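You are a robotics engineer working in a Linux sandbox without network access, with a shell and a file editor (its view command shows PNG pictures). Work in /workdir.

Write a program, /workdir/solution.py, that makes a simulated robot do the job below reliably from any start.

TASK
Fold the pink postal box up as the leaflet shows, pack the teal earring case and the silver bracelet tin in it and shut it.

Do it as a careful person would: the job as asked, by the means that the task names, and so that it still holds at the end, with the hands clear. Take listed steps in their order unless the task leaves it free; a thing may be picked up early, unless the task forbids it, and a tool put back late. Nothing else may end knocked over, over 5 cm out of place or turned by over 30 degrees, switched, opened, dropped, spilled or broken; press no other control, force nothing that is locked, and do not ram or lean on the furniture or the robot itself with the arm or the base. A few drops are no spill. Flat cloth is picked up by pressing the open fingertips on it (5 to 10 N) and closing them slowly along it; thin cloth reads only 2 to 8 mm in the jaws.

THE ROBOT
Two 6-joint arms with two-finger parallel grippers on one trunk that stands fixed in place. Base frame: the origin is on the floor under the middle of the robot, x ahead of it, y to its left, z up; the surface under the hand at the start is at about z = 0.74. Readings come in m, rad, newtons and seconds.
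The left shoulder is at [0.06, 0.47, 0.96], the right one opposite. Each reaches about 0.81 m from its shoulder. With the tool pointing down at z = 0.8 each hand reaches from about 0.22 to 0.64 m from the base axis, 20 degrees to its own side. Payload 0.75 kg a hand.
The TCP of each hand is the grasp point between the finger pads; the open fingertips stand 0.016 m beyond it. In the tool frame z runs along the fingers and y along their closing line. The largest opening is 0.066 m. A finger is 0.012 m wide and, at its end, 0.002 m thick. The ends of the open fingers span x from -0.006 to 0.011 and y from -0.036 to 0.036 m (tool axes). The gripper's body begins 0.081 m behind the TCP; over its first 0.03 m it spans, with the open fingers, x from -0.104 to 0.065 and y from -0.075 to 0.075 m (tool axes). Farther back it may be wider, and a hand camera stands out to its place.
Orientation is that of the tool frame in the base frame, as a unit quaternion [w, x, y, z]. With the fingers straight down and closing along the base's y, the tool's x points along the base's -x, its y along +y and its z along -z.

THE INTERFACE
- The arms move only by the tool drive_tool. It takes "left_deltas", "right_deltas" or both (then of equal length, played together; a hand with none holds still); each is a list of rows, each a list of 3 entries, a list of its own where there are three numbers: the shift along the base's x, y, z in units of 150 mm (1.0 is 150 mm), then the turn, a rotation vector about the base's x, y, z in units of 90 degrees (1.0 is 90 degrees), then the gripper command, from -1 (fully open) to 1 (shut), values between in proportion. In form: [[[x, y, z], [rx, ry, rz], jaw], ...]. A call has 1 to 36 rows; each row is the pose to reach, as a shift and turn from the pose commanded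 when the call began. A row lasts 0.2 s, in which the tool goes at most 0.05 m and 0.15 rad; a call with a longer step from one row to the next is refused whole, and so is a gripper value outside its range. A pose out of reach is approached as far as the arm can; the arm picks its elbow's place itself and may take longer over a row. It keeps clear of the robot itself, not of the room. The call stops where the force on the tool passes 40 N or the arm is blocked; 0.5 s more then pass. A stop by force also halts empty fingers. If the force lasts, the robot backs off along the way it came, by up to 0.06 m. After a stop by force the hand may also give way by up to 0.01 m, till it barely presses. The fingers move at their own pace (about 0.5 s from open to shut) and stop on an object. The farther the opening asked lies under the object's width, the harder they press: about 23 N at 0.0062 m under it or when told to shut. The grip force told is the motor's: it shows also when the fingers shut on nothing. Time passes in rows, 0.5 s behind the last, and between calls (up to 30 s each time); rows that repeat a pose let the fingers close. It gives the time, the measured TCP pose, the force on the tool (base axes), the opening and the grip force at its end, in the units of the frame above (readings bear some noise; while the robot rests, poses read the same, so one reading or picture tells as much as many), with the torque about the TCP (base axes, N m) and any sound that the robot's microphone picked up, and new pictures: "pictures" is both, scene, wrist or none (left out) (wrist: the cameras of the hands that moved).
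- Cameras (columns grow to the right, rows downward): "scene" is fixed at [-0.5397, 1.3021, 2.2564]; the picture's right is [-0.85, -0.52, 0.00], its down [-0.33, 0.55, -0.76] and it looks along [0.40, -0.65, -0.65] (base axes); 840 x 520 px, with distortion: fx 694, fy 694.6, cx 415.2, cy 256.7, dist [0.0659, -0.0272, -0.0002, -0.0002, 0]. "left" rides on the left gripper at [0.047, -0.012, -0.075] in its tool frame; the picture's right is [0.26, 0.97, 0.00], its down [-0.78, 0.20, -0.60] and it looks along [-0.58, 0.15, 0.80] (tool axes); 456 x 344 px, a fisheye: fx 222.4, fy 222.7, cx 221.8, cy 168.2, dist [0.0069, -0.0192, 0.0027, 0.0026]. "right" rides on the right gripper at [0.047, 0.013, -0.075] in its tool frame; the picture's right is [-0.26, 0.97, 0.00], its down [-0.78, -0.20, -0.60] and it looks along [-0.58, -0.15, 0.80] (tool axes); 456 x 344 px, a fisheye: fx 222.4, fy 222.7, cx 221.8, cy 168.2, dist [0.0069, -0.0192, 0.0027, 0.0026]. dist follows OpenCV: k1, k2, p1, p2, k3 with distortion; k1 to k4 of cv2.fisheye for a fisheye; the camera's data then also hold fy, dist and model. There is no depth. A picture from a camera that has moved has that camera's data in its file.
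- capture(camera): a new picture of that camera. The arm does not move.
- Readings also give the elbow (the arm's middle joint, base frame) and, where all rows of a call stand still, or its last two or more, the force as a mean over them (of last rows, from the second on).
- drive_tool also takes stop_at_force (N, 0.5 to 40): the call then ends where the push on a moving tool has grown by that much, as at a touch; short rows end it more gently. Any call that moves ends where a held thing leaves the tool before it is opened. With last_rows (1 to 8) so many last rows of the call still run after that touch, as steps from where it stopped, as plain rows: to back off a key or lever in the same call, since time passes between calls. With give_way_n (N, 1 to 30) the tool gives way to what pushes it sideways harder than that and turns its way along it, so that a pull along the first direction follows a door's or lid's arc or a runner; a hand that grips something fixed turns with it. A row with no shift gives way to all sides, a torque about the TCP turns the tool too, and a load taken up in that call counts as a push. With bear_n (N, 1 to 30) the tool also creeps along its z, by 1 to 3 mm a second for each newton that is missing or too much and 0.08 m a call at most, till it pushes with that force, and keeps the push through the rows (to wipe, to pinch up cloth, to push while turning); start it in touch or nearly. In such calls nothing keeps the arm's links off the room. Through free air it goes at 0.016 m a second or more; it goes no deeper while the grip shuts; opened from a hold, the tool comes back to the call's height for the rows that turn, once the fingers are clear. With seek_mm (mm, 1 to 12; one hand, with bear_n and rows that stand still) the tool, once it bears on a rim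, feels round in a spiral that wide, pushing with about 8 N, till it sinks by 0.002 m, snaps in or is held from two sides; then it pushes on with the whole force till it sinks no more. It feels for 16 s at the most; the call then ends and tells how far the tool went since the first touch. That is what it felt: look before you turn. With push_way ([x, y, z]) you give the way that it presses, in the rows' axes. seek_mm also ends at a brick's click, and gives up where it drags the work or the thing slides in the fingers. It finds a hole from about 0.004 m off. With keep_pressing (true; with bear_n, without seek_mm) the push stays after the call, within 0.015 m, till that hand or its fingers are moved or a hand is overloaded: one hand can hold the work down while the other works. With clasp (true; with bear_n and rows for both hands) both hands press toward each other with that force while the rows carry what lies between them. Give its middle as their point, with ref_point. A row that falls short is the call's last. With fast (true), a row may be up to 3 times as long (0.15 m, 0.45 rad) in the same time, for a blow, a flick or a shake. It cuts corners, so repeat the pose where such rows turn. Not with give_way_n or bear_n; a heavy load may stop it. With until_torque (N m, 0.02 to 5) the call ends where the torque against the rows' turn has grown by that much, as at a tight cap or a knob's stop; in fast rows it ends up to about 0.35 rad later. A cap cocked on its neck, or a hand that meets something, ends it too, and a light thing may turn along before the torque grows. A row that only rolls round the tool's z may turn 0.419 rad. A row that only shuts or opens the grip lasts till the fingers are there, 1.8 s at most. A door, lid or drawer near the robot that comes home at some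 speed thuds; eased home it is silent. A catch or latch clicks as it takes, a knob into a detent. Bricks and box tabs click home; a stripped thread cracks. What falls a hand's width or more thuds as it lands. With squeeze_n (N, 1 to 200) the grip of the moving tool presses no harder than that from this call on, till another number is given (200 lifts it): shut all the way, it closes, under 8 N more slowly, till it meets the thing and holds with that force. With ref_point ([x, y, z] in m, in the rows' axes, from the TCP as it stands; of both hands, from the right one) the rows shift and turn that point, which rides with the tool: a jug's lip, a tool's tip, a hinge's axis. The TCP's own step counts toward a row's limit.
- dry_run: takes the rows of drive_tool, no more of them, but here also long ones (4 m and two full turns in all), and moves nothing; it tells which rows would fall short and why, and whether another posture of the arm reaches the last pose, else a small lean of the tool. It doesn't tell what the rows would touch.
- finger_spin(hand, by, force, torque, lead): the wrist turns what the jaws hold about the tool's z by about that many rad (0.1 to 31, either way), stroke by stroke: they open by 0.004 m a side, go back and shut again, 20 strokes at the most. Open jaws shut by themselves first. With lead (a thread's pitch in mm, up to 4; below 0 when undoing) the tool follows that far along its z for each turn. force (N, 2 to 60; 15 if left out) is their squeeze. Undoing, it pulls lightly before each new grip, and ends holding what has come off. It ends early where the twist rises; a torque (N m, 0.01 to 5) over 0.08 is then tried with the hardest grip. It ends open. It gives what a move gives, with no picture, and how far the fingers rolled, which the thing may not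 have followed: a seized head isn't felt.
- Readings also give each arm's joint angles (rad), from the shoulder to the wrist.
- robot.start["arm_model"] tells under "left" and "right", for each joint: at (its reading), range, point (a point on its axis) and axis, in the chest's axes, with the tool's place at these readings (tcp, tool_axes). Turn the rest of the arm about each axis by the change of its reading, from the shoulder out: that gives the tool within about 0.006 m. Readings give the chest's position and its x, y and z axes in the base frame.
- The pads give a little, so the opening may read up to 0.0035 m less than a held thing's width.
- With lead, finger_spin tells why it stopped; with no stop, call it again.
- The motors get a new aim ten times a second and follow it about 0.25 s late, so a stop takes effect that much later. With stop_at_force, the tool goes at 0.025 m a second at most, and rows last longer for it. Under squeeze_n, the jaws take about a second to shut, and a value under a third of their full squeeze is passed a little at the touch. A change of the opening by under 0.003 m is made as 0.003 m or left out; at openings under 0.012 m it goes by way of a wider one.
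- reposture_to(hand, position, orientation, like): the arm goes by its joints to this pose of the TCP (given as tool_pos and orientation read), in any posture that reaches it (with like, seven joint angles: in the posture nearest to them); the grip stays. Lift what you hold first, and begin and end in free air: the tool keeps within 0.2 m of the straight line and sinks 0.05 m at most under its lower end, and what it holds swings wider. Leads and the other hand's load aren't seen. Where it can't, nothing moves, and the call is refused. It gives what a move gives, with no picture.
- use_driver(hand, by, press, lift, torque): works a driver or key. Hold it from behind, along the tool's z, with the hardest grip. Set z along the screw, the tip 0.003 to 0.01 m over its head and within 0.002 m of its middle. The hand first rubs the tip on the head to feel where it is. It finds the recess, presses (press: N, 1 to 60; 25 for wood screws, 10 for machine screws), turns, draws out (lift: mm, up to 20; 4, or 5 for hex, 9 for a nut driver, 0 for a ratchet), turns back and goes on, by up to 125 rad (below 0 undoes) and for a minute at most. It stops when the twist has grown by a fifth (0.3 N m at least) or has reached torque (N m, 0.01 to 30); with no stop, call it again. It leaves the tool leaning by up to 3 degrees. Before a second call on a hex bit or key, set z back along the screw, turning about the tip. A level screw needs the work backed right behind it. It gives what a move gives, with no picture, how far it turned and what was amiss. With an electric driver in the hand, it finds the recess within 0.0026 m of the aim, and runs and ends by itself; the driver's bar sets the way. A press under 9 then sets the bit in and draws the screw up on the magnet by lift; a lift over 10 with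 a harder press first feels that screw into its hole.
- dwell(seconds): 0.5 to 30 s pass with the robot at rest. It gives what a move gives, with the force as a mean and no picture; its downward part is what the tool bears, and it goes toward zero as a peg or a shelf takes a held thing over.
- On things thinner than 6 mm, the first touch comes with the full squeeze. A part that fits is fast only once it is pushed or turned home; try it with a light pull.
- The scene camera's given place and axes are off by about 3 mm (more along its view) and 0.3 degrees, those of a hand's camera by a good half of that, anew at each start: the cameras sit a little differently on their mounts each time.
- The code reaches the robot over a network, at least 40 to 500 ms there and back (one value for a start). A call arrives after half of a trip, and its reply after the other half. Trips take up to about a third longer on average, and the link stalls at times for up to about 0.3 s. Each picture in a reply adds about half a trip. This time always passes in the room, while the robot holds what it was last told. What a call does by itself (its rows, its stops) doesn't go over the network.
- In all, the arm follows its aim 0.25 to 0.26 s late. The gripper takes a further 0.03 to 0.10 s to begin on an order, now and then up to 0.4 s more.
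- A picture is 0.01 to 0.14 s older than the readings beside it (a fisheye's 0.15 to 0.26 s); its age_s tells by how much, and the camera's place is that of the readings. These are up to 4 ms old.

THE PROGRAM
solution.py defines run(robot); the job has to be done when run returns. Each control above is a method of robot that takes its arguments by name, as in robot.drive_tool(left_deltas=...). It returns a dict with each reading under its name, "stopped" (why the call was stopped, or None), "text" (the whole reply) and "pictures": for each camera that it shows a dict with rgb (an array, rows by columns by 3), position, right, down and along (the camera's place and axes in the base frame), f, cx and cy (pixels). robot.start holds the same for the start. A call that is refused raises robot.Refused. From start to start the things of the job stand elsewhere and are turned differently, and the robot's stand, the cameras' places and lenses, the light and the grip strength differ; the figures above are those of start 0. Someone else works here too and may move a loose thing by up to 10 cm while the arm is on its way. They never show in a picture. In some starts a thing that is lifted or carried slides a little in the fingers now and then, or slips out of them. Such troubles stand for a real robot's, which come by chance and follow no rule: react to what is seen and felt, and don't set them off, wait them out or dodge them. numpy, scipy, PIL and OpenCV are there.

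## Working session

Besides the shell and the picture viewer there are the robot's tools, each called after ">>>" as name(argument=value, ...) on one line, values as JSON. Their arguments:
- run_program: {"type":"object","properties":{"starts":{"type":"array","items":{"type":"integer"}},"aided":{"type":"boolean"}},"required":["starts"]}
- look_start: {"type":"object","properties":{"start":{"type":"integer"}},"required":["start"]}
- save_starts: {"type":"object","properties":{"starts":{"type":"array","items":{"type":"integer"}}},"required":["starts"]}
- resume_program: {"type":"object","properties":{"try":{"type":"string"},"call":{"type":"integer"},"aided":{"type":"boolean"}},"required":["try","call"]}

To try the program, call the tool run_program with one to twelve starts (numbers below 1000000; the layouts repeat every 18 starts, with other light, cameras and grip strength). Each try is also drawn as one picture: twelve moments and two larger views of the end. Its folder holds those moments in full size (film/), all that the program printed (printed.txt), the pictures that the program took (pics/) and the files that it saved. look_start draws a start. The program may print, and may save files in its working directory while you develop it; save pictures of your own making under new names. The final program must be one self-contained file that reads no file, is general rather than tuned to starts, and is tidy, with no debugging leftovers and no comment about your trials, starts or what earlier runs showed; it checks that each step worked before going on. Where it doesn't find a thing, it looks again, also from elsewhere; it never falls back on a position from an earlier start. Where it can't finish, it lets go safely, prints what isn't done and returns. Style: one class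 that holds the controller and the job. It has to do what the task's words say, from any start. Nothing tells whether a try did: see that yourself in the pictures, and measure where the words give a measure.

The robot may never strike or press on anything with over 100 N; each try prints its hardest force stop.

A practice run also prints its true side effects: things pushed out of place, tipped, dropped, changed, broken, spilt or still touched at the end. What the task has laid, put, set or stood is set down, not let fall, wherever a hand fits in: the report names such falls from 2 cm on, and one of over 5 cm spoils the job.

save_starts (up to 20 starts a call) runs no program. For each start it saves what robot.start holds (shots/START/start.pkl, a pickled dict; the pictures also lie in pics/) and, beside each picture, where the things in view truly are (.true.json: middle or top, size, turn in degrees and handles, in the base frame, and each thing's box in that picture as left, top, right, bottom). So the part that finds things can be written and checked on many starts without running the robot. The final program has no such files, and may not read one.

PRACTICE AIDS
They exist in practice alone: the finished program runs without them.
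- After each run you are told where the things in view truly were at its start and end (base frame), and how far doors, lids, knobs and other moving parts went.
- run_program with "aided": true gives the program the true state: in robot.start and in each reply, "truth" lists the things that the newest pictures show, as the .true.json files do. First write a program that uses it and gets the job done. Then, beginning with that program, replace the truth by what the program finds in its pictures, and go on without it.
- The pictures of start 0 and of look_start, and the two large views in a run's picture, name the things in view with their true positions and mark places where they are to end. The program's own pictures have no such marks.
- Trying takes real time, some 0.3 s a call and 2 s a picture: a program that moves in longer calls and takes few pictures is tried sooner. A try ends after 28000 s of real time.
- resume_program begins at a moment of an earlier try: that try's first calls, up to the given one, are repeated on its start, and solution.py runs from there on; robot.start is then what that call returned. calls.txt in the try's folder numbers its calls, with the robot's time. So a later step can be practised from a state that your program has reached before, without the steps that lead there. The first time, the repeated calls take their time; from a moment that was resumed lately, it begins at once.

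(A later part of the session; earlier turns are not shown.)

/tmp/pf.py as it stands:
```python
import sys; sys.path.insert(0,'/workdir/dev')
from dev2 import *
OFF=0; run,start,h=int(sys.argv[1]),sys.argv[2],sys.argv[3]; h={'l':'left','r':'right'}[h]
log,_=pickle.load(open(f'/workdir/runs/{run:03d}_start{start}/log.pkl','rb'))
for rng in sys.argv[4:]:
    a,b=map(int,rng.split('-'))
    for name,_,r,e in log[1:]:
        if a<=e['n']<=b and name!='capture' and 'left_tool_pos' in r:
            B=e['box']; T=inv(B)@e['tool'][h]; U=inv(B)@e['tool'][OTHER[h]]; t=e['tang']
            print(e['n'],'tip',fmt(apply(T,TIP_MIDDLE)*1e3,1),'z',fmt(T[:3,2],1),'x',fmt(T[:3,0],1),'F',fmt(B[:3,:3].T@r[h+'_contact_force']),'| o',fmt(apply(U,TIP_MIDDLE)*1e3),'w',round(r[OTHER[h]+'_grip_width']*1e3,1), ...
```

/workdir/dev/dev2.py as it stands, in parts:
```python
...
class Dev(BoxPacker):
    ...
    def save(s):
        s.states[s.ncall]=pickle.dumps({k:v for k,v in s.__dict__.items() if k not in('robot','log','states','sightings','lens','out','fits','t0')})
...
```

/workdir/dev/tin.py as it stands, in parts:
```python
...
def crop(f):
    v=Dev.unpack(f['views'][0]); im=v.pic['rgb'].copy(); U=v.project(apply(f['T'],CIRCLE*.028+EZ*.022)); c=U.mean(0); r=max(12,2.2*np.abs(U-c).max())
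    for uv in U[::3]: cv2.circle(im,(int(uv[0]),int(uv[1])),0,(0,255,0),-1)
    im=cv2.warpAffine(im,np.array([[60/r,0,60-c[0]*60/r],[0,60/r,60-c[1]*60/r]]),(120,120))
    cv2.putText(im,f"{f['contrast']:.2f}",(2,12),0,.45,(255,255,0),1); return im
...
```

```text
truly, at the start (base frame, m): pink postal box middle [0.322, 0.154, 0.741], turned -112.0 degrees; teal earring case middle [0.597, -0.185, 0.757], turned -98.0 degrees; pink postal box inside top [0.324, 0.154, 0.743], turned -112.0 degrees; silver bracelet tin middle [0.685, -0.207, 0.757], turned -104.0 degrees; pink postal box back wall middle [0.407, 0.121, 0.741], turned to -0.0 degrees (shut 90.0, open 0.0); pink postal box front wall middle [0.238, 0.188, 0.741], turned to -0.0 degrees (shut 90.0, open 0.0); pink postal box left side middle [0.365, 0.262, 0.741], turned to -0.0 degrees (shut 90.0, open 0.0); pink postal box right side middle [0.28, 0.047, 0.741], turned to -0.0 degrees (shut 90.0, open 0.0); pink postal box wall top middle [0.208, 0.2, 0.741], turned to -0.0 degrees (shut 90.0, open 0.0); pink postal box left back ear middle [0.446, 0.23, 0.741], turned to 0.0 degrees (shut 90.0, open 0.0); pink postal box right back ear middle [0.361, 0.015, 0.741], turned to 0.0 degrees (shut 90.0, open 0.0); pink postal box left front ear middle [0.283, 0.294, 0.741], turned to -0.0 degrees (shut 90.0, open 0.0); pink postal box right front ear middle [0.198, 0.079, 0.741], turned to -0.0 degrees (shut 90.0, open 0.0); pink postal box inner wall middle [0.178, 0.211, 0.741], turned to -0.0 degrees (shut 90.0, open 0.0); pink postal box lid middle [0.486, 0.09, 0.741], turned to -0.0 degrees (shut 90.0, open 0.0); pink postal box left lid wing middle [0.527, 0.184, 0.741], turned to 0.0 degrees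 (shut 90.0, open 0.0)
truly, at the end (base frame, m): pink postal box middle [0.322, 0.075, 0.741], turned -154.0 degrees; pink postal box inside top [0.323, 0.073, 0.743], turned -154.0 degrees; leaflet middle [0.568, 0.332, 0.873], turned -32.0 degrees; pink postal box wall top middle [0.296, 0.127, 0.799], turned to 92.7 degrees (shut 90.0, open 0.0); pink postal box front wall middle [0.295, 0.13, 0.771], turned to 89.5 degrees (shut 90.0, open 0.0); pink postal box inner wall middle [0.298, 0.124, 0.771], turned to 86.6 degrees (shut 90.0, open 0.0); pink postal box lid flap middle [0.3, 0.12, 0.768], turned to 84.5 degrees (shut 90.0, open 0.0)
truly, parts that move: pink postal box back wall turns from 90 (shut) to 0 (open) degrees: -0 at the start, -0.6 to 90.4 on the way, 88 at the end; pink postal box front wall turns from 90 (shut) to 0 (open) degrees: -0 at the start, -0.1 to 90.5 on the way, 89.5 at the end; pink postal box left side turns from 90 (shut) to 0 (open) degrees: -0 at the start, -0 to 151.5 on the way, 89.8 at the end; pink postal box right side turns from 90 (shut) to 0 (open) degrees: -0 at the start, -0 to 150.3 on the way, 89.8 at the end; pink postal box wall top turns from 90 (shut) to 0 (open) degrees: -0 at the start, -0 to 96.4 on the way, 92.7 at the end; pink postal box left back ear turns from 90 (shut) to 0 (open) degrees: 0 at the start, -46 to 148.3 on the way, 89.5 at the end; pink postal box right back ear turns from 90 (shut) to 0 (open) degrees: 0 at the start, -40.7 to 152.2 on the way, 89.5 at the end; pink postal box left front ear turns from 90 (shut) to 0 (open) degrees: -0 at the start, -46 to 153.4 on the way, 89.6 at the end
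The box is folded, packed and shut.

start 2029: the program ran to its end; ended at 1734 s after 536 calls; force stops 0; side effects: none; picture: runs/122_start2029/film.png
truly, at the start (base frame, m): pink postal box middle [0.318, 0.14, 0.741], turned -131.0 degrees; teal earring case middle [0.663, -0.146, 0.757], turned 71.0 degrees; pink postal box inside top [0.32, 0.139, 0.743], turned -131.0 degrees; silver bracelet tin middle [0.581, -0.108, 0.757], turned 65.0 degrees; pink postal box front wall middle [0.25, 0.199, 0.741], turned to -0.0 degrees (shut 90.0, open 0.0); pink postal box left side middle [0.394, 0.228, 0.741], turned to -0.0 degrees (shut 90.0, open 0.0); pink postal box wall top middle [0.225, 0.221, 0.741], turned to -0.0 degrees (shut 90.0, open 0.0); pink postal box back wall middle [0.387, 0.081, 0.741], turned to -0.0 degrees (shut 90.0, open 0.0); pink postal box left front ear middle [0.327, 0.285, 0.741], turned to -0.0 degrees (shut 90.0, open 0.0); pink postal box right side middle [0.243, 0.053, 0.741], turned to -0.0 degrees (shut 90.0, open 0.0); pink postal box inner wall middle [0.201, 0.241, 0.741], turned to -0.0 degrees (shut 90.0, open 0.0); pink postal box right front ear middle [0.177, 0.11, 0.741], turned to -0.0 degrees (shut 90.0, open 0.0); pink postal box left back ear middle [0.46, 0.17, 0.741], turned to 0.0 degrees (shut 90.0, open 0.0); pink postal box right back ear middle [0.309, -0.005, 0.741], turned to 0.0 degrees (shut 90.0, open 0.0); pink postal box lid middle [0.452, 0.025, 0.741], turned to -0.0 degrees (shut 90.0, open 0.0); pink postal box left lid wing middle [0.521, 0.101, 0.741], turned to 0.0 degrees (shut 90.0, open 0.0)
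truly, at the end (base frame, m): pink postal box inside top [0.379, 0.018, 0.743], turned -146.0 degrees; leaflet middle [0.638, 0.293, 0.873], turned -57.0 degrees
truly, parts that move: pink postal box front wall turns from 90 (shut) to 0 (open) degrees: -0 at the start, -0.1 to 90.5 on the way, 89.5 at the end; pink postal box left side turns from 90 (shut) to 0 (open) degrees: -0 at the start, -0 to 153.8 on the way, 89.8 at the end; pink postal box wall top turns from 90 (shut) to 0 (open) degrees: -0 at the start, -0 to 97.6 on the way, 90 at the end; pink postal box back wall turns from 90 (shut) to 0 (open) degrees: -0 at the start, -1 to 90.5 on the way, 88 at the end; pink postal box left front ear turns from 90 (shut) to 0 (open) degrees: -0 at the start, -54 to 150.6 on the way, 89.6 at the end; pink postal box right side turns from 90 (shut) to 0 (open) degrees: -0 at the start, -0 to 150.9 on the way, 89.8 at the end; pink postal box inner wall turns from 90 (shut) to 0 (open) degrees: -0 at the start, -0 to 109.6 on the way, 89.3 at the end; pink postal box right front ear turns from 90 (shut) to 0 (open) degrees: -0 at the start, -43.6 to 153.8 on the way, 89.6 at the end
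packing the bracelet tin: the box is not where it was
The box is folded, packed and shut.

start 2030: the program ran to its end; ended at 1682 s after 515 calls; force stops 1, the hardest at 40 N; side effects: none; picture: runs/122_start2030/film.png
truly, at the start (base frame, m): pink postal box middle [0.341, 0.102, 0.741], turned -156.0 degrees; teal earring case middle [0.666, -0.165, 0.757], turned 180.0 degrees; pink postal box inside top [0.342, 0.101, 0.743], turned -156.0 degrees; silver bracelet tin middle [0.656, -0.255, 0.757], turned 174.0 degrees; pink postal box front wall middle [0.303, 0.185, 0.741], turned to -0.0 degrees (shut 90.0, open 0.0); pink postal box wall top middle [0.29, 0.214, 0.741], turned to -0.0 degrees (shut 90.0, open 0.0); pink postal box back wall middle [0.378, 0.02, 0.741], turned to -0.0 degrees (shut 90.0, open 0.0); pink postal box left side middle [0.446, 0.15, 0.741], turned to -0.0 degrees (shut 90.0, open 0.0); pink postal box right side middle [0.236, 0.054, 0.741], turned to -0.0 degrees (shut 90.0, open 0.0); pink postal box left front ear middle [0.41, 0.23, 0.741], turned to -0.0 degrees (shut 90.0, open 0.0); pink postal box right front ear middle [0.199, 0.134, 0.741], turned to -0.0 degrees (shut 90.0, open 0.0); pink postal box inner wall middle [0.277, 0.243, 0.741], turned to -0.0 degrees (shut 90.0, open 0.0); pink postal box left back ear middle [0.482, 0.07, 0.741], turned to 0.0 degrees (shut 90.0, open 0.0); pink postal box right back ear middle [0.272, -0.025, 0.741], turned to 0.0 degrees (shut 90.0, open 0.0); pink postal box lid middle [0.414, -0.058, 0.741], turned to -0.0 degrees (shut 90.0, open 0.0); pink postal box left lid wing middle [0.509, -0.018, 0.741], turned to 0.0 degrees (shut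 90.0, open 0.0)
truly, at the end (base frame, m): pink postal box middle [0.355, 0.083, 0.741], turned -144.0 degrees; pink postal box inside top [0.356, 0.082, 0.743], turned -144.0 degrees; leaflet middle [0.572, 0.36, 0.873], turned -41.0 degrees; pink postal box wall top middle [0.321, 0.131, 0.8], turned to 87.9 degrees (shut 90.0, open 0.0); pink postal box front wall middle [0.319, 0.134, 0.771], turned to 89.5 degrees (shut 90.0, open 0.0); pink postal box lid flap middle [0.326, 0.124, 0.769], turned to 84.8 degrees (shut 90.0, open 0.0); pink postal box left side middle [0.425, 0.134, 0.771], turned to 91.1 degrees (shut 90.0, open 0.0)
truly, parts that move: pink postal box front wall turns from 90 (shut) to 0 (open) degrees: -0 at the start, -0.2 to 91 on the way, 89.5 at the end; pink postal box wall top turns from 90 (shut) to 0 (open) degrees: -0 at the start, -0.1 to 90.3 on the way, 87.9 at the end; pink postal box back wall turns from 90 (shut) to 0 (open) degrees: -0 at the start, -0.7 to 90.5 on the way, 88 at the end; pink postal box left side turns from 90 (shut) to 0 (open) degrees: -0 at the start, -0 to 159.3 on the way, 91.1 at the end; pink postal box right side turns from 90 (shut) to 0 (open) degrees: -0 at the start, -0 to 149.2 on the way, 89.8 at the end; pink postal box left front ear turns from 90 (shut) to 0 (open) degrees: -0 at the start, -72.1 to 153.9 on the way, 89.6 at the end; pink postal box right front ear turns from 90 (shut) to 0 (open) degrees: -0 at the start, -37.1 to 149.6 on the way, 89.6 at the end; pink postal box inner wall turns from 90 (shut) to 0 (open) degrees: -0 at the start, -0.1 to 130.7 on the way, 91.4 at the end
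locking the inner wall: stopped in row 2 (left hand): the force on the tool passed its limit at 40 N (the readings are from after the stop); the commanded pose is now the measured one
The box is folded, packed and shut.

start 2031: the program ran to its end; ended at 1678 s after 538 calls; force stops 0; side effects: none; picture: runs/122_start2031/film.png
truly, at the start (base frame, m): pink postal box middle [0.323, 0.171, 0.741], turned -121.0 degrees; teal earring case middle [0.662, -0.156, 0.757], turned 74.0 degrees; pink postal box inside top [0.325, 0.17, 0.743], turned -121.0 degrees; silver bracelet tin middle [0.579, -0.122, 0.757], turned 68.0 degrees; pink postal box back wall middle [0.401, 0.125, 0.741], turned to -0.0 degrees (shut 90.0, open 0.0); pink postal box front wall middle [0.245, 0.218, 0.741], turned to -0.0 degrees (shut 90.0, open 0.0); pink postal box right side middle [0.264, 0.072, 0.741], turned to -0.0 degrees (shut 90.0, open 0.0); pink postal box left side middle [0.383, 0.271, 0.741], turned to -0.0 degrees (shut 90.0, open 0.0); pink postal box wall top middle [0.218, 0.234, 0.741], turned to -0.0 degrees (shut 90.0, open 0.0); pink postal box right back ear middle [0.34, 0.027, 0.741], turned to 0.0 degrees (shut 90.0, open 0.0); pink postal box right front ear middle [0.189, 0.117, 0.741], turned to -0.0 degrees (shut 90.0, open 0.0); pink postal box left back ear middle [0.458, 0.226, 0.741], turned to 0.0 degrees (shut 90.0, open 0.0); pink postal box left front ear middle [0.307, 0.315, 0.741], turned to -0.0 degrees (shut 90.0, open 0.0); pink postal box inner wall middle [0.19, 0.251, 0.741], turned to -0.0 degrees (shut 90.0, open 0.0); pink postal box lid middle [0.475, 0.081, 0.741], turned to -0.0 degrees (shut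 90.0, open 0.0); pink postal box right lid wing middle [0.425, -0.009, 0.741], turned to 0.0 degrees (shut 90.0, open 0.0)
truly, at the end (base frame, m): pink postal box inside top [0.319, 0.128, 0.743], turned -171.0 degrees; pink postal box wall top middle [0.31, 0.187, 0.8], turned to 85.1 degrees (shut 90.0, open 0.0); pink postal box front wall middle [0.309, 0.19, 0.771], turned to 89.5 degrees (shut 90.0, open 0.0); pink postal box left front ear middle [0.366, 0.196, 0.771], turned to 89.6 degrees (shut 90.0, open 0.0); pink postal box inner wall middle [0.31, 0.183, 0.771], turned to 94.1 degrees (shut 90.0, open 0.0); pink postal box lid flap middle [0.311, 0.179, 0.768], turned to 84.5 degrees (shut 90.0, open 0.0); pink postal box lid middle [0.32, 0.122, 0.796], turned to 95.3 degrees (shut 90.0, open 0.0); pink postal box left lid wing middle [0.398, 0.136, 0.775], turned to 96.8 degrees (shut 90.0, open 0.0); pink postal box left side middle [0.404, 0.143, 0.771], turned to 89.9 degrees (shut 90.0, open 0.0); pink postal box right lid wing middle [0.241, 0.112, 0.775], turned to 96.9 degrees (shut 90.0, open 0.0); pink postal box right side middle [0.233, 0.116, 0.771], turned to 89.9 degrees (shut 90.0, open 0.0)
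truly, parts that move: pink postal box back wall turns from 90 (shut) to 0 (open) degrees: -0 at the start, -1.1 to 90.5 on the way, 88 at the end; pink postal box front wall turns from 90 (shut) to 0 (open) degrees: -0 at the start, -0.1 to 90.5 on the way, 89.5 at the end; pink postal box right side turns from 90 (shut) to 0 (open) degrees: -0 at the start, -0 to 155.2 on the way, 89.9 at the end; pink postal box left side turns from 90 (shut) to 0 (open) degrees: -0 at the start, -0 to 154.2 on the way, 89.9 at the end; pink postal box wall top turns from 90 (shut) to 0 (open) degrees: -0 at the start, -0.8 to 87 on the way, 85.1 at the end; pink postal box right back ear turns from 90 (shut) to 0 (open) degrees: 0 at the start, -58.8 to 154.9 on the way, 89.5 at the end; pink postal box right front ear turns from 90 (shut) to 0 (open) degrees: -0 at the start, -58.8 to 153.6 on the way, 89.6 at the end; pink postal box left back ear turns from 90 (shut) to 0 (open) degrees: 0 at the start, -55.4 to 153.7 on the way, 89.5 at the end
The box is folded, packed and shut.

start 2032: the program ran to its end; ended at 1788 s after 553 calls; force stops 0; side effects: none; picture: runs/122_start2032/film.png
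truly, at the start (base frame, m): pink postal box middle [0.349, 0.157, 0.741], turned -136.0 degrees; teal earring case middle [0.57, -0.121, 0.757], turned -69.0 degrees; pink postal box inside top [0.35, 0.156, 0.743], turned -136.0 degrees; silver bracelet tin middle [0.657, -0.098, 0.757], turned -75.0 degrees; pink postal box front wall middle [0.286, 0.223, 0.741], turned to -0.0 degrees (shut 90.0, open 0.0); pink postal box left side middle [0.433, 0.238, 0.741], turned to -0.0 degrees (shut 90.0, open 0.0); pink postal box left front ear middle [0.372, 0.301, 0.741], turned to -0.0 degrees (shut 90.0, open 0.0); pink postal box wall top middle [0.264, 0.246, 0.741], turned to -0.0 degrees (shut 90.0, open 0.0); pink postal box back wall middle [0.412, 0.092, 0.741], turned to -0.0 degrees (shut 90.0, open 0.0); pink postal box left back ear middle [0.493, 0.174, 0.741], turned to 0.0 degrees (shut 90.0, open 0.0); pink postal box inner wall middle [0.242, 0.269, 0.741], turned to -0.0 degrees (shut 90.0, open 0.0); pink postal box right side middle [0.266, 0.077, 0.741], turned to -0.0 degrees (shut 90.0, open 0.0); pink postal box right front ear middle [0.205, 0.14, 0.741], turned to -0.0 degrees (shut 90.0, open 0.0); pink postal box right back ear middle [0.327, 0.014, 0.741], turned to 0.0 degrees (shut 90.0, open 0.0); pink postal box lid middle [0.472, 0.03, 0.741], turned to -0.0 degrees (shut 90.0, open 0.0); pink postal box left lid wing middle [0.548, 0.1, 0.741], turned to 0.0 degrees (shut 90.0, open 0.0)
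truly, at the end (base frame, m): pink postal box inside top [0.341, 0.076, 0.743], turned -151.0 degrees; pink postal box wall top middle [0.312, 0.128, 0.799], turned to 90.8 degrees (shut 90.0, open 0.0); pink postal box left front ear middle [0.362, 0.156, 0.771], turned to 89.6 degrees (shut 90.0, open 0.0); pink postal box front wall middle [0.31, 0.131, 0.771], turned to 89.5 degrees (shut 90.0, open 0.0); pink postal box inner wall middle [0.314, 0.125, 0.771], turned to 88.5 degrees (shut 90.0, open 0.0); pink postal box lid flap middle [0.316, 0.121, 0.769], turned to 84.7 degrees (shut 90.0, open 0.0); pink postal box left side middle [0.416, 0.119, 0.771], turned to 89.9 degrees (shut 90.0, open 0.0); pink postal box left lid wing middle [0.412, 0.111, 0.776], turned to 97.4 degrees (shut 90.0, open 0.0)
truly, parts that move: pink postal box front wall turns from 90 (shut) to 0 (open) degrees: -0 at the start, -0.1 to 90.4 on the way, 89.5 at the end; pink postal box left side turns from 90 (shut) to 0 (open) degrees: -0 at the start, -0 to 151.9 on the way, 89.9 at the end; pink postal box left front ear turns from 90 (shut) to 0 (open) degrees: -0 at the start, -47.2 to 154.7 on the way, 89.6 at the end; pink postal box wall top turns from 90 (shut) to 0 (open) degrees: -0 at the start, -0 to 97.8 on the way, 90.8 at the end; pink postal box back wall turns from 90 (shut) to 0 (open) degrees: -0 at the start, -1.2 to 90.5 on the way, 88 at the end; pink postal box left back ear turns from 90 (shut) to 0 (open) degrees: 0 at the start, -47.2 to 150.6 on the way, 89.5 at the end; pink postal box inner wall turns from 90 (shut) to 0 (open) degrees: -0 at the start, -0 to 109.7 on the way, 88.5 at the end; pink postal box right side turns from 90 (shut) to 0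 (open) degrees: -0 at the start, -0 to 156.8 on the way, 90.1 at the end
packing the earring case: the earring case is not where it was
packing the bracelet tin: the box is not where it was
The box is folded, packed and shut.

start 2033: the program ran to its end; ended at 1574 s after 502 calls; force stops 0; side effects: none; picture: runs/122_start2033/film.png
truly, at the start (base frame, m): pink postal box middle [0.305, 0.269, 0.741], turned -158.0 degrees; teal earring case middle [0.579, -0.133, 0.757], turned -24.0 degrees; pink postal box inside top [0.306, 0.267, 0.743], turned -158.0 degrees; silver bracelet tin middle [0.625, -0.055, 0.757], turned -30.0 degrees; pink postal box back wall middle [0.339, 0.185, 0.741], turned to -0.0 degrees (shut 90.0, open 0.0); pink postal box left back ear middle [0.445, 0.231, 0.741], turned to 0.0 degrees (shut 90.0, open 0.0); pink postal box left side middle [0.412, 0.313, 0.741], turned to -0.0 degrees (shut 90.0, open 0.0); pink postal box lid middle [0.372, 0.106, 0.741], turned to -0.0 degrees (shut 90.0, open 0.0); pink postal box right back ear middle [0.231, 0.144, 0.741], turned to 0.0 degrees (shut 90.0, open 0.0); pink postal box front wall middle [0.271, 0.353, 0.741], turned to -0.0 degrees (shut 90.0, open 0.0); pink postal box left lid wing middle [0.468, 0.142, 0.741], turned to 0.0 degrees (shut 90.0, open 0.0); pink postal box right side middle [0.198, 0.225, 0.741], turned to -0.0 degrees (shut 90.0, open 0.0); pink postal box left front ear middle [0.379, 0.394, 0.741], turned to -0.0 degrees (shut 90.0, open 0.0); pink postal box right lid wing middle [0.278, 0.064, 0.741], turned to 0.0 degrees (shut 90.0, open 0.0); pink postal box wall top middle [0.258, 0.383, 0.741], turned to -0.0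 degrees (shut 90.0, open 0.0); leaflet middle [0.53, 0.446, 0.873], turned -32.0 degrees
truly, at the end (base frame, m): pink postal box inside top [0.36, 0.057, 0.743], turned -140.0 degrees; leaflet middle [0.53, 0.446, 0.873], turned -32.0 degrees; pink postal box wall top middle [0.321, 0.102, 0.8], turned to 89.2 degrees (shut 90.0, open 0.0); pink postal box front wall middle [0.319, 0.105, 0.771], turned to 89.5 degrees (shut 90.0, open 0.0); pink postal box inner wall middle [0.324, 0.1, 0.771], turned to 90.1 degrees (shut 90.0, open 0.0); pink postal box lid flap middle [0.327, 0.096, 0.769], turned to 84.6 degrees (shut 90.0, open 0.0)
truly, parts that move: pink postal box back wall turns from 90 (shut) to 0 (open) degrees: -0 at the start, -0.8 to 90.5 on the way, 88 at the end; pink postal box left back ear turns from 90 (shut) to 0 (open) degrees: 0 at the start, -69.6 to 156.2 on the way, 89.7 at the end; pink postal box left side turns from 90 (shut) to 0 (open) degrees: -0 at the start, -0 to 158.5 on the way, 90.4 at the end; pink postal box lid turns from 90 (shut) to 0 (open) degrees: -0 at the start, -0.5 to 95.3 on the way, 95.2 at the end; pink postal box right back ear turns from 90 (shut) to 0 (open) degrees: 0 at the start, -49.1 to 154.9 on the way, 89.5 at the end; pink postal box front wall turns from 90 (shut) to 0 (open) degrees: -0 at the start, -0.1 to 90.5 on the way, 89.5 at the end; pink postal box left lid wing turns from 90 (shut) to 0 (open) degrees: 0 at the start, 0 to 169.3 on the way, 95.5 at the end; pink postal box right side turns from 90 (shut) to 0 (open) degrees: -0 at the start, -0 to 152.4 on the way, 89.8 at the end
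The box is folded, packed and shut.
```

```bash
cd /workdir; ls runs/122_start2022 runs/122_start2022/film; python3 -c "
from PIL import Image
import glob
for f in sorted(glob.glob('runs/122_start2022/film/*'))[-3:]+['runs/122_start2022/film.png']: print(f,Image.open(f).size)"; cat dev/sh.py
```

```text
runs/122_start2022:
calls.txt
film
film.png
pics
printed.txt
solution.py

runs/122_start2022/film:
00_0s.png
01_46s.png
02_95s.png
03_169s.png
04_273s.png
05_402s.png
06_581s.png
07_820s.png
08_1072s.png
09_1348s.png
10_1580s.png
11_1755s.png
runs/122_start2022/film/09_1348s.png (640, 400)
runs/122_start2022/film/10_1580s.png (640, 400)
runs/122_start2022/film/11_1755s.png (640, 400)
runs/122_start2022/film.png (1280, 1000)
import sys,cv2,numpy as np,util
ims=[]
for f in sys.argv[2:]:
    im=cv2.imread(f)[...,::-1].copy(); im=cv2.resize(im,(456,344)); cv2.putText(im,f.split('/')[-1][:-4],(4,16),0,.55,(255,255,0),1,cv2.LINE_AA); ims.append(im)
util.sheet('viz',ims,cols=int(sys.argv[1]),scale=.8)
```

View /workdir/runs/122_start2029/film.png

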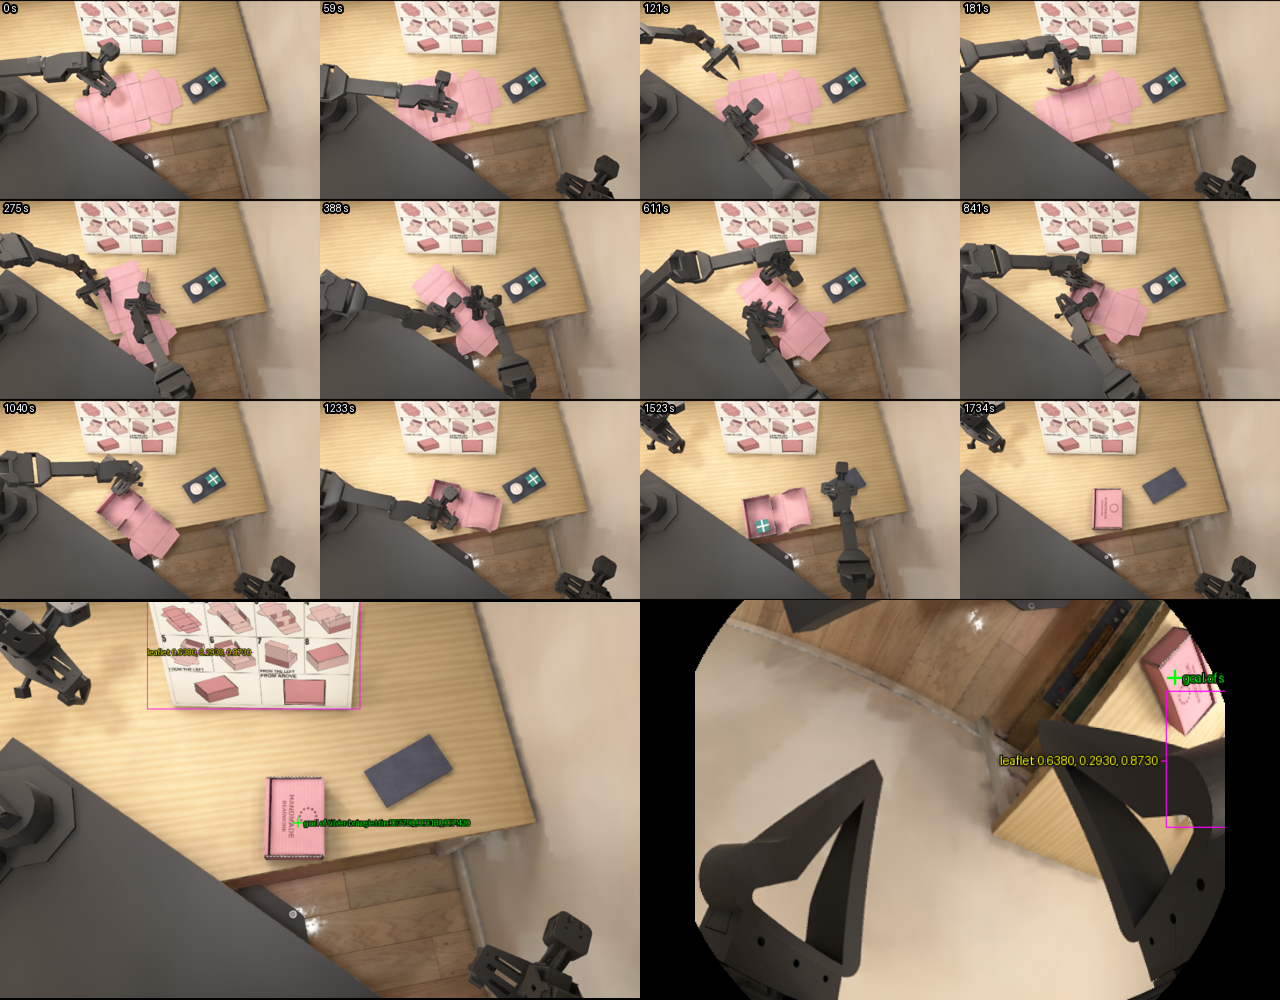

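```bash
cd /workdir; cat > dev/ends.py <<'E'
import sys,glob
from PIL import Image, ImageDraw
fs=sorted(sum([glob.glob(f'/workdir/runs/{int(r):03d}_start*/film.png') for r in sys.argv[1:]],[]))
W,H=440,275; im=Image.new('RGB',(W*3,H*((len(fs)+2)//3)))
for i,f in enumerate(fs):
    last=sorted(glob.glob(f[:-4]+'/*'))[-1]; a=Image.open(last).convert('RGB').crop((100,70,620,395)).resize((W,H),Image.LANCZOS)
    ImageDraw.Draw(a).text((4,4),f.split('/')[-2],fill=(255,255,0)); im.paste(a,(i%3*W,i//3*H))
im.save('/workdir/pics/ends.png')
E
python3 dev/ends.py 122; for s in 2023 2026 2030; do grep -n -B6 -A3 "force on the tool" runs/122_start$s/calls.txt | cut -c1-170; done | head -50
```

```text
(no output)
```

View /workdir/pics/ends.png

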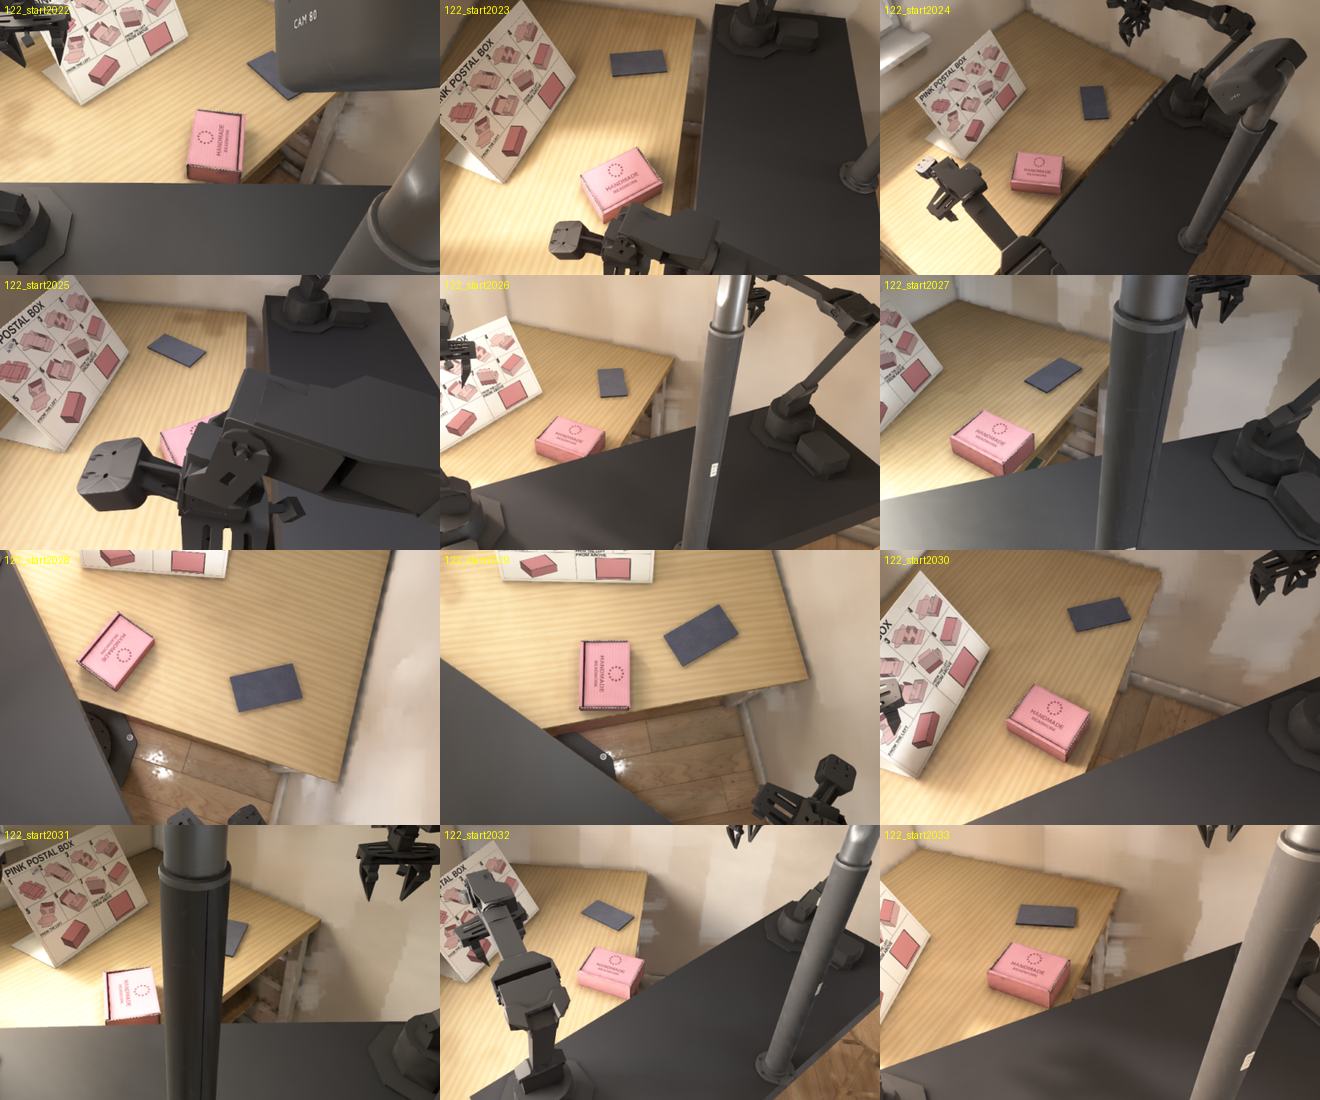

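```bash
cd /workdir; head -3 runs/122_start2023/calls.txt | cut -c1-250; for s in 2023 2026 2030; do echo == $s; grep -n -i "stop\|40 N" runs/122_start$s/calls.txt | cut -c1-250; done; ls runs/122_start2023/pics | head -5;  ls runs/122_start2023/pics | wc -l
```

```text
1 1.4 s reposture_to
2 2.6 s reposture_to
3 6.7 s drive_tool
== 2023
== 2026
== 2030
000_left.json
000_left.png
000_right.json
000_right.png
000_scene.json
270
```

```bash
cd /workdir; cat > /tmp/c.py <<'E'
import sys
for s in sys.argv[1:]:
    L=[l.split() for l in open(f'/workdir/runs/{s}/calls.txt')]
    print(s,[(l[0],l[1]) for i,l in enumerate(L) if l[3]=='reposture_to' and i and L[i-1][3]!='reposture_to'], 'dwell',[(l[0],l[1]) for l in L if l[3]=='dwell'])
E
python3 /tmp/c.py 122_start2023 122_start2026 122_start2030; grep -h "force on the tool" runs/1[01]*/printed.txt runs/12*/printed.txt | cut -c1-60 | sed 's/stopped in row [0-9]*//' | sort | uniq -c | sort -rn; grep -l "force on the tool" runs/1[01]*/detail.txt | while read f; do echo $f; grep -B2 "force on the tool" $f | cut -c1-110; done | head -90
```

```text
122_start2023 [('225', '791.4'), ('230', '801.2'), ('289', '977.2'), ('294', '986.9'), ('331', '1098.5')] dwell [('348', '1150.5')]
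122_start2026 [('246', '855.1'), ('251', '864.7')] dwell [('298', '1016.2')]
122_start2030 [('247', '851.2'), ('252', '861.2')] dwell [('296', '979.5')]
      6 locking the inner wall:  (left hand): the fo
      2 pressing the inner wall home:  (right hand):
      1 shutting the lid:  (right hand): the force 
      1 raising a side:  (left hand): the force on t
      1 pressing the inner wall home:  (left hand): 
      1 locking the inner wall:  (right hand): the f
runs/101_start42/detail.txt
  look #249 l sh 0.91 n 138 err 1,5,-1,0.6 
  look #254 r sh 0.73 n 163 err 2,5,-0,0.8 
   >> 276 stopped in row 2 (left hand): the force on the tool passed its limit at 40 N (the readings are from 
runs/102_start65/detail.txt
  look #240 l sh 0.86 n 116 err -3,-7,-0,-0.4 
  look #243 r sh 0.78 n 166 err -2,-5,2,-0.2 
   >> 261 stopped in row 2 (right hand): the force on the tool passed its limit at 40 N (the readings are from
runs/108_start85/detail.txt
  stroke 3 hold 73,-62 z 0.1,-0.4,-0.9
  look #266 r sh 0.94 n 77 err -1,3,-0,-0.4 
   >> 284 stopped in row 3 (right hand): the force on the tool passed its limit at 42 N (the readings are from
runs/109_start56/detail.txt
  stroke 0 hold 45,-61 z -0.4,-0.4,-0.8
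  look #280 r sh 0.87 n 51 err -5,3,-1,-0.6 
   >> 295 stopped in row 3 (right hand): the force on the tool passed its limit at 40 N (the readings are from
runs/112_start198/detail.txt
  look #266 r sh 0.88 n 131 err -1,1,0,-0.1 
  look #271 l sh 0.81 n 68 err -2,-0,0,-1.1 
   >> 290 stopped in row 4 (left hand): the force on the tool passed its limit at 40 N (the readings are from 
runs/112_start215/detail.txt
   >> 502 the right forearm leant on something, up to 16 N
   >> 502 hardest press of base, trunk or arm so far: 43 N
   >> 502 stopped in row 33 (right hand): the force on the tool passed its limit at 40 N (the readings are fro
```

```bash
cd /workdir; python3 /tmp/pf.py 112 198 l 274-290 | cut -c1-140; python3 /tmp/pf.py 101 42 l 264-276 | cut -c1-140; for x in "2026 228 246" "2030 228 247" "2023 270 289"; do set -- $x; sed -n "$2,$3p" runs/122_start$1/calls.txt | awk '{printf "%s:%s:%s ",$1,$2,substr($4,1,3)}'; echo; done; sed -n '/def play/,/def swing/p' src/b_arm.py
```

```text
274 tip 11.9,-177.7,7.0 z -0.5,0.5,-0.7 x 0.9,0.3,-0.4 F -11,-3,-5 | o -18,21,3 w 0.0 Fo 1,-4,18 | 0 17 2
275 tip 11.9,-172.9,20.2 z -0.5,0.5,-0.7 x 0.9,0.3,-0.4 F -9,-4,-6 | o -18,21,3 w 0.0 Fo 0,-2,19 | 4 22 4
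276 tip 12.6,-162.2,38.4 z -0.5,0.6,-0.6 x 0.9,0.4,-0.3 F -7,-3,-6 | o -17,22,3 w 0.0 Fo 1,-3,16 | 8 29 7
277 tip 12.5,-152.2,53.3 z -0.5,0.6,-0.6 x 0.9,0.4,-0.4 F -13,-4,-7 | o -18,22,3 w 0.0 Fo 1,-3,18 | 15 33 9
278 tip 12.1,-142.0,63.7 z -0.5,0.6,-0.6 x 0.9,0.4,-0.4 F -12,-3,-7 | o -18,22,3 w 0.0 Fo 1,-3,17 | 25 36 10
279 tip 11.2,-132.0,71.2 z -0.5,0.6,-0.6 x 0.9,0.4,-0.4 F -9,-5,-5 | o -18,22,3 w 0.0 Fo 2,-3,18 | 35 36 10
280 tip 10.5,-116.2,77.0 z -0.5,0.6,-0.6 x 0.9,0.4,-0.4 F -11,-4,-3 | o -18,22,3 w 0.0 Fo 1,-2,18 | 48 37 10
281 tip 10.4,-94.6,76.5 z -0.5,0.6,-0.6 x 0.9,0.4,-0.4 F -8,-2,-3 | o -18,22,3 w 0.0 Fo 0,-2,18 | 65 34 9
282 tip 10.0,-73.2,74.7 z -0.5,0.6,-0.6 x 0.9,0.4,-0.4 F -1,-1,2 | o -18,22,3 w 0.0 Fo 2,-2,18 | 80 32 8
283 tip 10.8,-65.1,71.9 z -0.5,0.6,-0.6 x 0.9,0.3,-0.4 F -5,-2,-3 | o -18,22,3 w 0.0 Fo 2,-2,18 | 88 31 8
284 tip 3.4,-66.3,73.1 z -0.5,0.5,-0.7 x 0.8,0.3,-0.4 F 5,-4,-1 | o -18,22,3 w 0.0 Fo 1,-1,18 | 90 29 5
285 tip 3.1,-62.6,74.1 z -0.5,0.5,-0.7 x 0.9,0.3,-0.4 F 1,-2,6 | o -18,22,3 w 0.0 Fo 0,-1,17 | 90 29 6
286 tip 7.2,-63.0,69.9 z -0.5,0.5,-0.7 x 0.9,0.3,-0.4 F -4,-0,5 | o -18,22,3 w 0.0 Fo -0,-1,18 | 90 28 6
287 tip 6.2,-69.8,59.9 z -0.5,0.5,-0.7 x 0.9,0.3,-0.4 F 5,-4,10 | o -18,22,3 w 0.0 Fo 1,-1,18 | 90 31 3
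288 tip 5.5,-71.4,57.9 z -0.5,0.5,-0.7 x 0.9,0.3,-0.4 F 16,-5,19 | o -18,22,3 w 0.0 Fo 1,-1,17 | 90 30 3
289 tip -1.0,-76.7,54.9 z -0.5,0.3,-0.8 x 0.8,0.2,-0.5 F 18,-7,17 | o -19,22,3 w 0.0 Fo -1,-0,21 | 90 19 3
290 tip -7.3,-79.3,57.1 z -0.5,0.1,-0.8 x 0.8,0.1,-0.5 F -9,0,-0 | o -21,23,4 w 0.0 Fo -0,2,4 | 89 24 3
264 tip 0.1,33.4,5.3 z 0.1,-0.5,-0.8 x 0.1,-0.8,0.5 F 2,-1,19 | o 27,-105,76 w 43.8 Fo -3,-8,4 | 55 19 29
265 tip 0.1,33.4,5.3 z 0.1,-0.5,-0.8 x 0.1,-0.8,0.5 F 3,-0,20 | o 26,-85,78 w 46.7 Fo -2,-8,3 | 71 17 26
266 tip 0.1,33.4,5.3 z 0.1,-0.5,-0.8 x 0.1,-0.8,0.5 F 1,-1,18 | o 26,-64,77 w 46.9 Fo -3,-7,4 | 84 17 25
267 tip 0.1,33.4,5.3 z 0.1,-0.5,-0.8 x 0.1,-0.8,0.5 F 1,-1,19 | o 26,-55,75 w 46.9 Fo -2,-8,4 | 90 17 25
268 tip 0.0,33.5,5.3 z 0.1,-0.5,-0.8 x 0.1,-0.8,0.5 F 2,-1,19 | o 27,-44,68 w 49.5 Fo -3,-11,3 | 90 31 34
269 tip 0.1,33.6,5.3 z 0.1,-0.5,-0.8 x 0.1,-0.8,0.5 F 6,-1,18 | o 27,-45,71 w 38.9 Fo 2,8,1 | 90 29 33
270 tip 0.1,34.1,5.2 z 0.1,-0.5,-0.8 x 0.1,-0.8,0.5 F 6,-1,18 | o 27,-50,72 w 26.5 Fo 2,8,1 | 90 25 28
271 tip 0.1,34.1,5.1 z 0.1,-0.5,-0.8 x 0.1,-0.8,0.5 F 6,-1,19 | o 28,-50,62 w 26.1 Fo -3,-4,12 | 89 43 36
272 tip 0.1,34.1,5.2 z 0.1,-0.5,-0.8 x 0.1,-0.8,0.5 F 5,-1,19 | o 28,-53,48 w 25.4 Fo -1,-2,9 | 88 92 33
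273 tip 0.1,34.2,5.2 z 0.1,-0.5,-0.8 x 0.1,-0.8,0.5 F 4,-1,18 | o 27,-47,41 w 28.3 Fo -2,-8,7 | 89 97 34
274 tip 0.1,34.0,5.2 z 0.1,-0.5,-0.8 x 0.1,-0.8,0.5 F 5,-1,18 | o 26,-46,19 w 28.2 Fo -3,-9,4 | 89 97 60
275 tip -0.5,33.1,5.8 z 0.1,-0.5,-0.8 x 0.1,-0.8,0.5 F 3,-1,20 | o 25,-51,23 w 15.9 Fo -2,-7,-4 | 89 77 94
276 tip -0.9,33.6,5.9 z 0.1,-0.5,-0.8 x 0.1,-0.8,0.5 F -6,-0,1 | o 25,-51,19 w 24.6 Fo 4,12,-3 | 88 78 83
228:831.6:dri 229:832.9:dri 230:834.2:dri 231:835.7:dri 232:837.2:dri 233:838.6:dri 234:839.9:dri 235:841.2:dri 236:842.5:dri 237:844.0:dri 238:845.4:dri 239:846.7:dri 240:847.9:dri 241:849.0:dri 242:850.1:dri 243:851.2:dri 244:852.7:dri 245:854.2:dri 246:855.1:rep 
228:820.8:dri 229:823.0:dri 230:827.7:dri 231:830.4:dri 232:831.7:dri 233:833.1:dri 234:834.7:dri 235:836.0:dri 236:837.4:dri 237:838.8:dri 238:840.1:dri 239:841.5:dri 240:842.9:dri 241:844.1:dri 242:845.4:dri 243:846.6:dri 244:847.8:dri 245:849.0:dri 246:850.2:dri 247:851.2:rep 
270:951.9:dri 271:954.5:dri 272:955.8:dri 273:957.1:dri 274:958.4:dri 275:959.8:dri 276:961.3:dri 277:962.6:dri 278:963.9:dri 279:965.2:dri 280:966.5:dri 281:968.0:dri 282:969.1:dri 283:970.4:dri 284:971.5:dri 285:972.6:dri 286:973.7:dri 287:974.8:dri 288:976.3:dri 289:977.2:rep 
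    def play(self, tracks, **options):
        """Drive one or both arms through their steps."""
        tracks = {h: self.rows_for(h, steps) for h, steps in tracks.items()}
        while True:
            n = min(36, max(map(len, tracks.values())))
            before, last = dict(self.cmd), all(len(rows) <= n for rows in tracks.values())
            part = {h: (rows + rows[-1:] * n)[:n] for h, rows in tracks.items()}
            reply = self.send(part, **(options if last else {}))
            stopped = reply['stopped'] or ''
            if 'left the tool' in stopped and not self.load:
                row = int(re.search(r'row (\d+)', stopped)[1])
                self.command({**{h: T for h, T in before.items() if h not in tracks},
                              **{h: rows[min(row, len(rows)) - 1][0] for h, rows in tracks.items()}})
                tracks = {h: rows[row:] or rows[-1:] for h, rows in tracks.items()}
            elif stopped:
                raise Stuck(stopped)
            elif last:
                return reply
            else:
                tracks = {h: rows[n:] or rows[-1:] for h, rows in tracks.items()}

    def line(self, h, ways, speed):
        """Steps along straight lines through ways of (true pose, opening, push)."""
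        steps, q, last = [], self.aim[h], (self.true_pose(h, self.aim[h]), self.width[h], self.push[h])
        for T, width, push in ways:
            d = gap(T, last[0])
            n = int(max(np.linalg.norm(d[:3]) / (speed * .2), np.linalg.norm(d[3:]) / min(.12, speed * 2),
                        abs(width - last[1]) / (speed * .4))) + 1
            for t in np.arange(1, n + 1) / n:
                q = self.nearest(h, shifted(last[0], d * t), q)
                steps.append((q, last[1] + t * (width - last[1]), last[2] + t * (push - last[2])))
            last = T, width, push
        return steps

    def follow(self, h, ways, speed=.08, rest=2, **options):
        steps = self.line(h, ways, speed)
        return self.play({h: steps + steps[-1:] * rest}, **options)

    def move(self, h, T, speed=.08, width=None, push=(0, 0, 0), **options):
        return self.follow(h, [(T, self.width[h] if width is None else width, np.array(push, float))], speed, **options)

    def swing(self, h, postures, width=None):
```

```bash
cd /workdir; cp dev/dev_solution.py solution.py; cat solution.py
```

```text
import sys; sys.path.insert(0,'/workdir/dev')
from dev2 import *
def job(s):
    s.quiet=True; s.work()
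def run(robot): main(robot,job)
```

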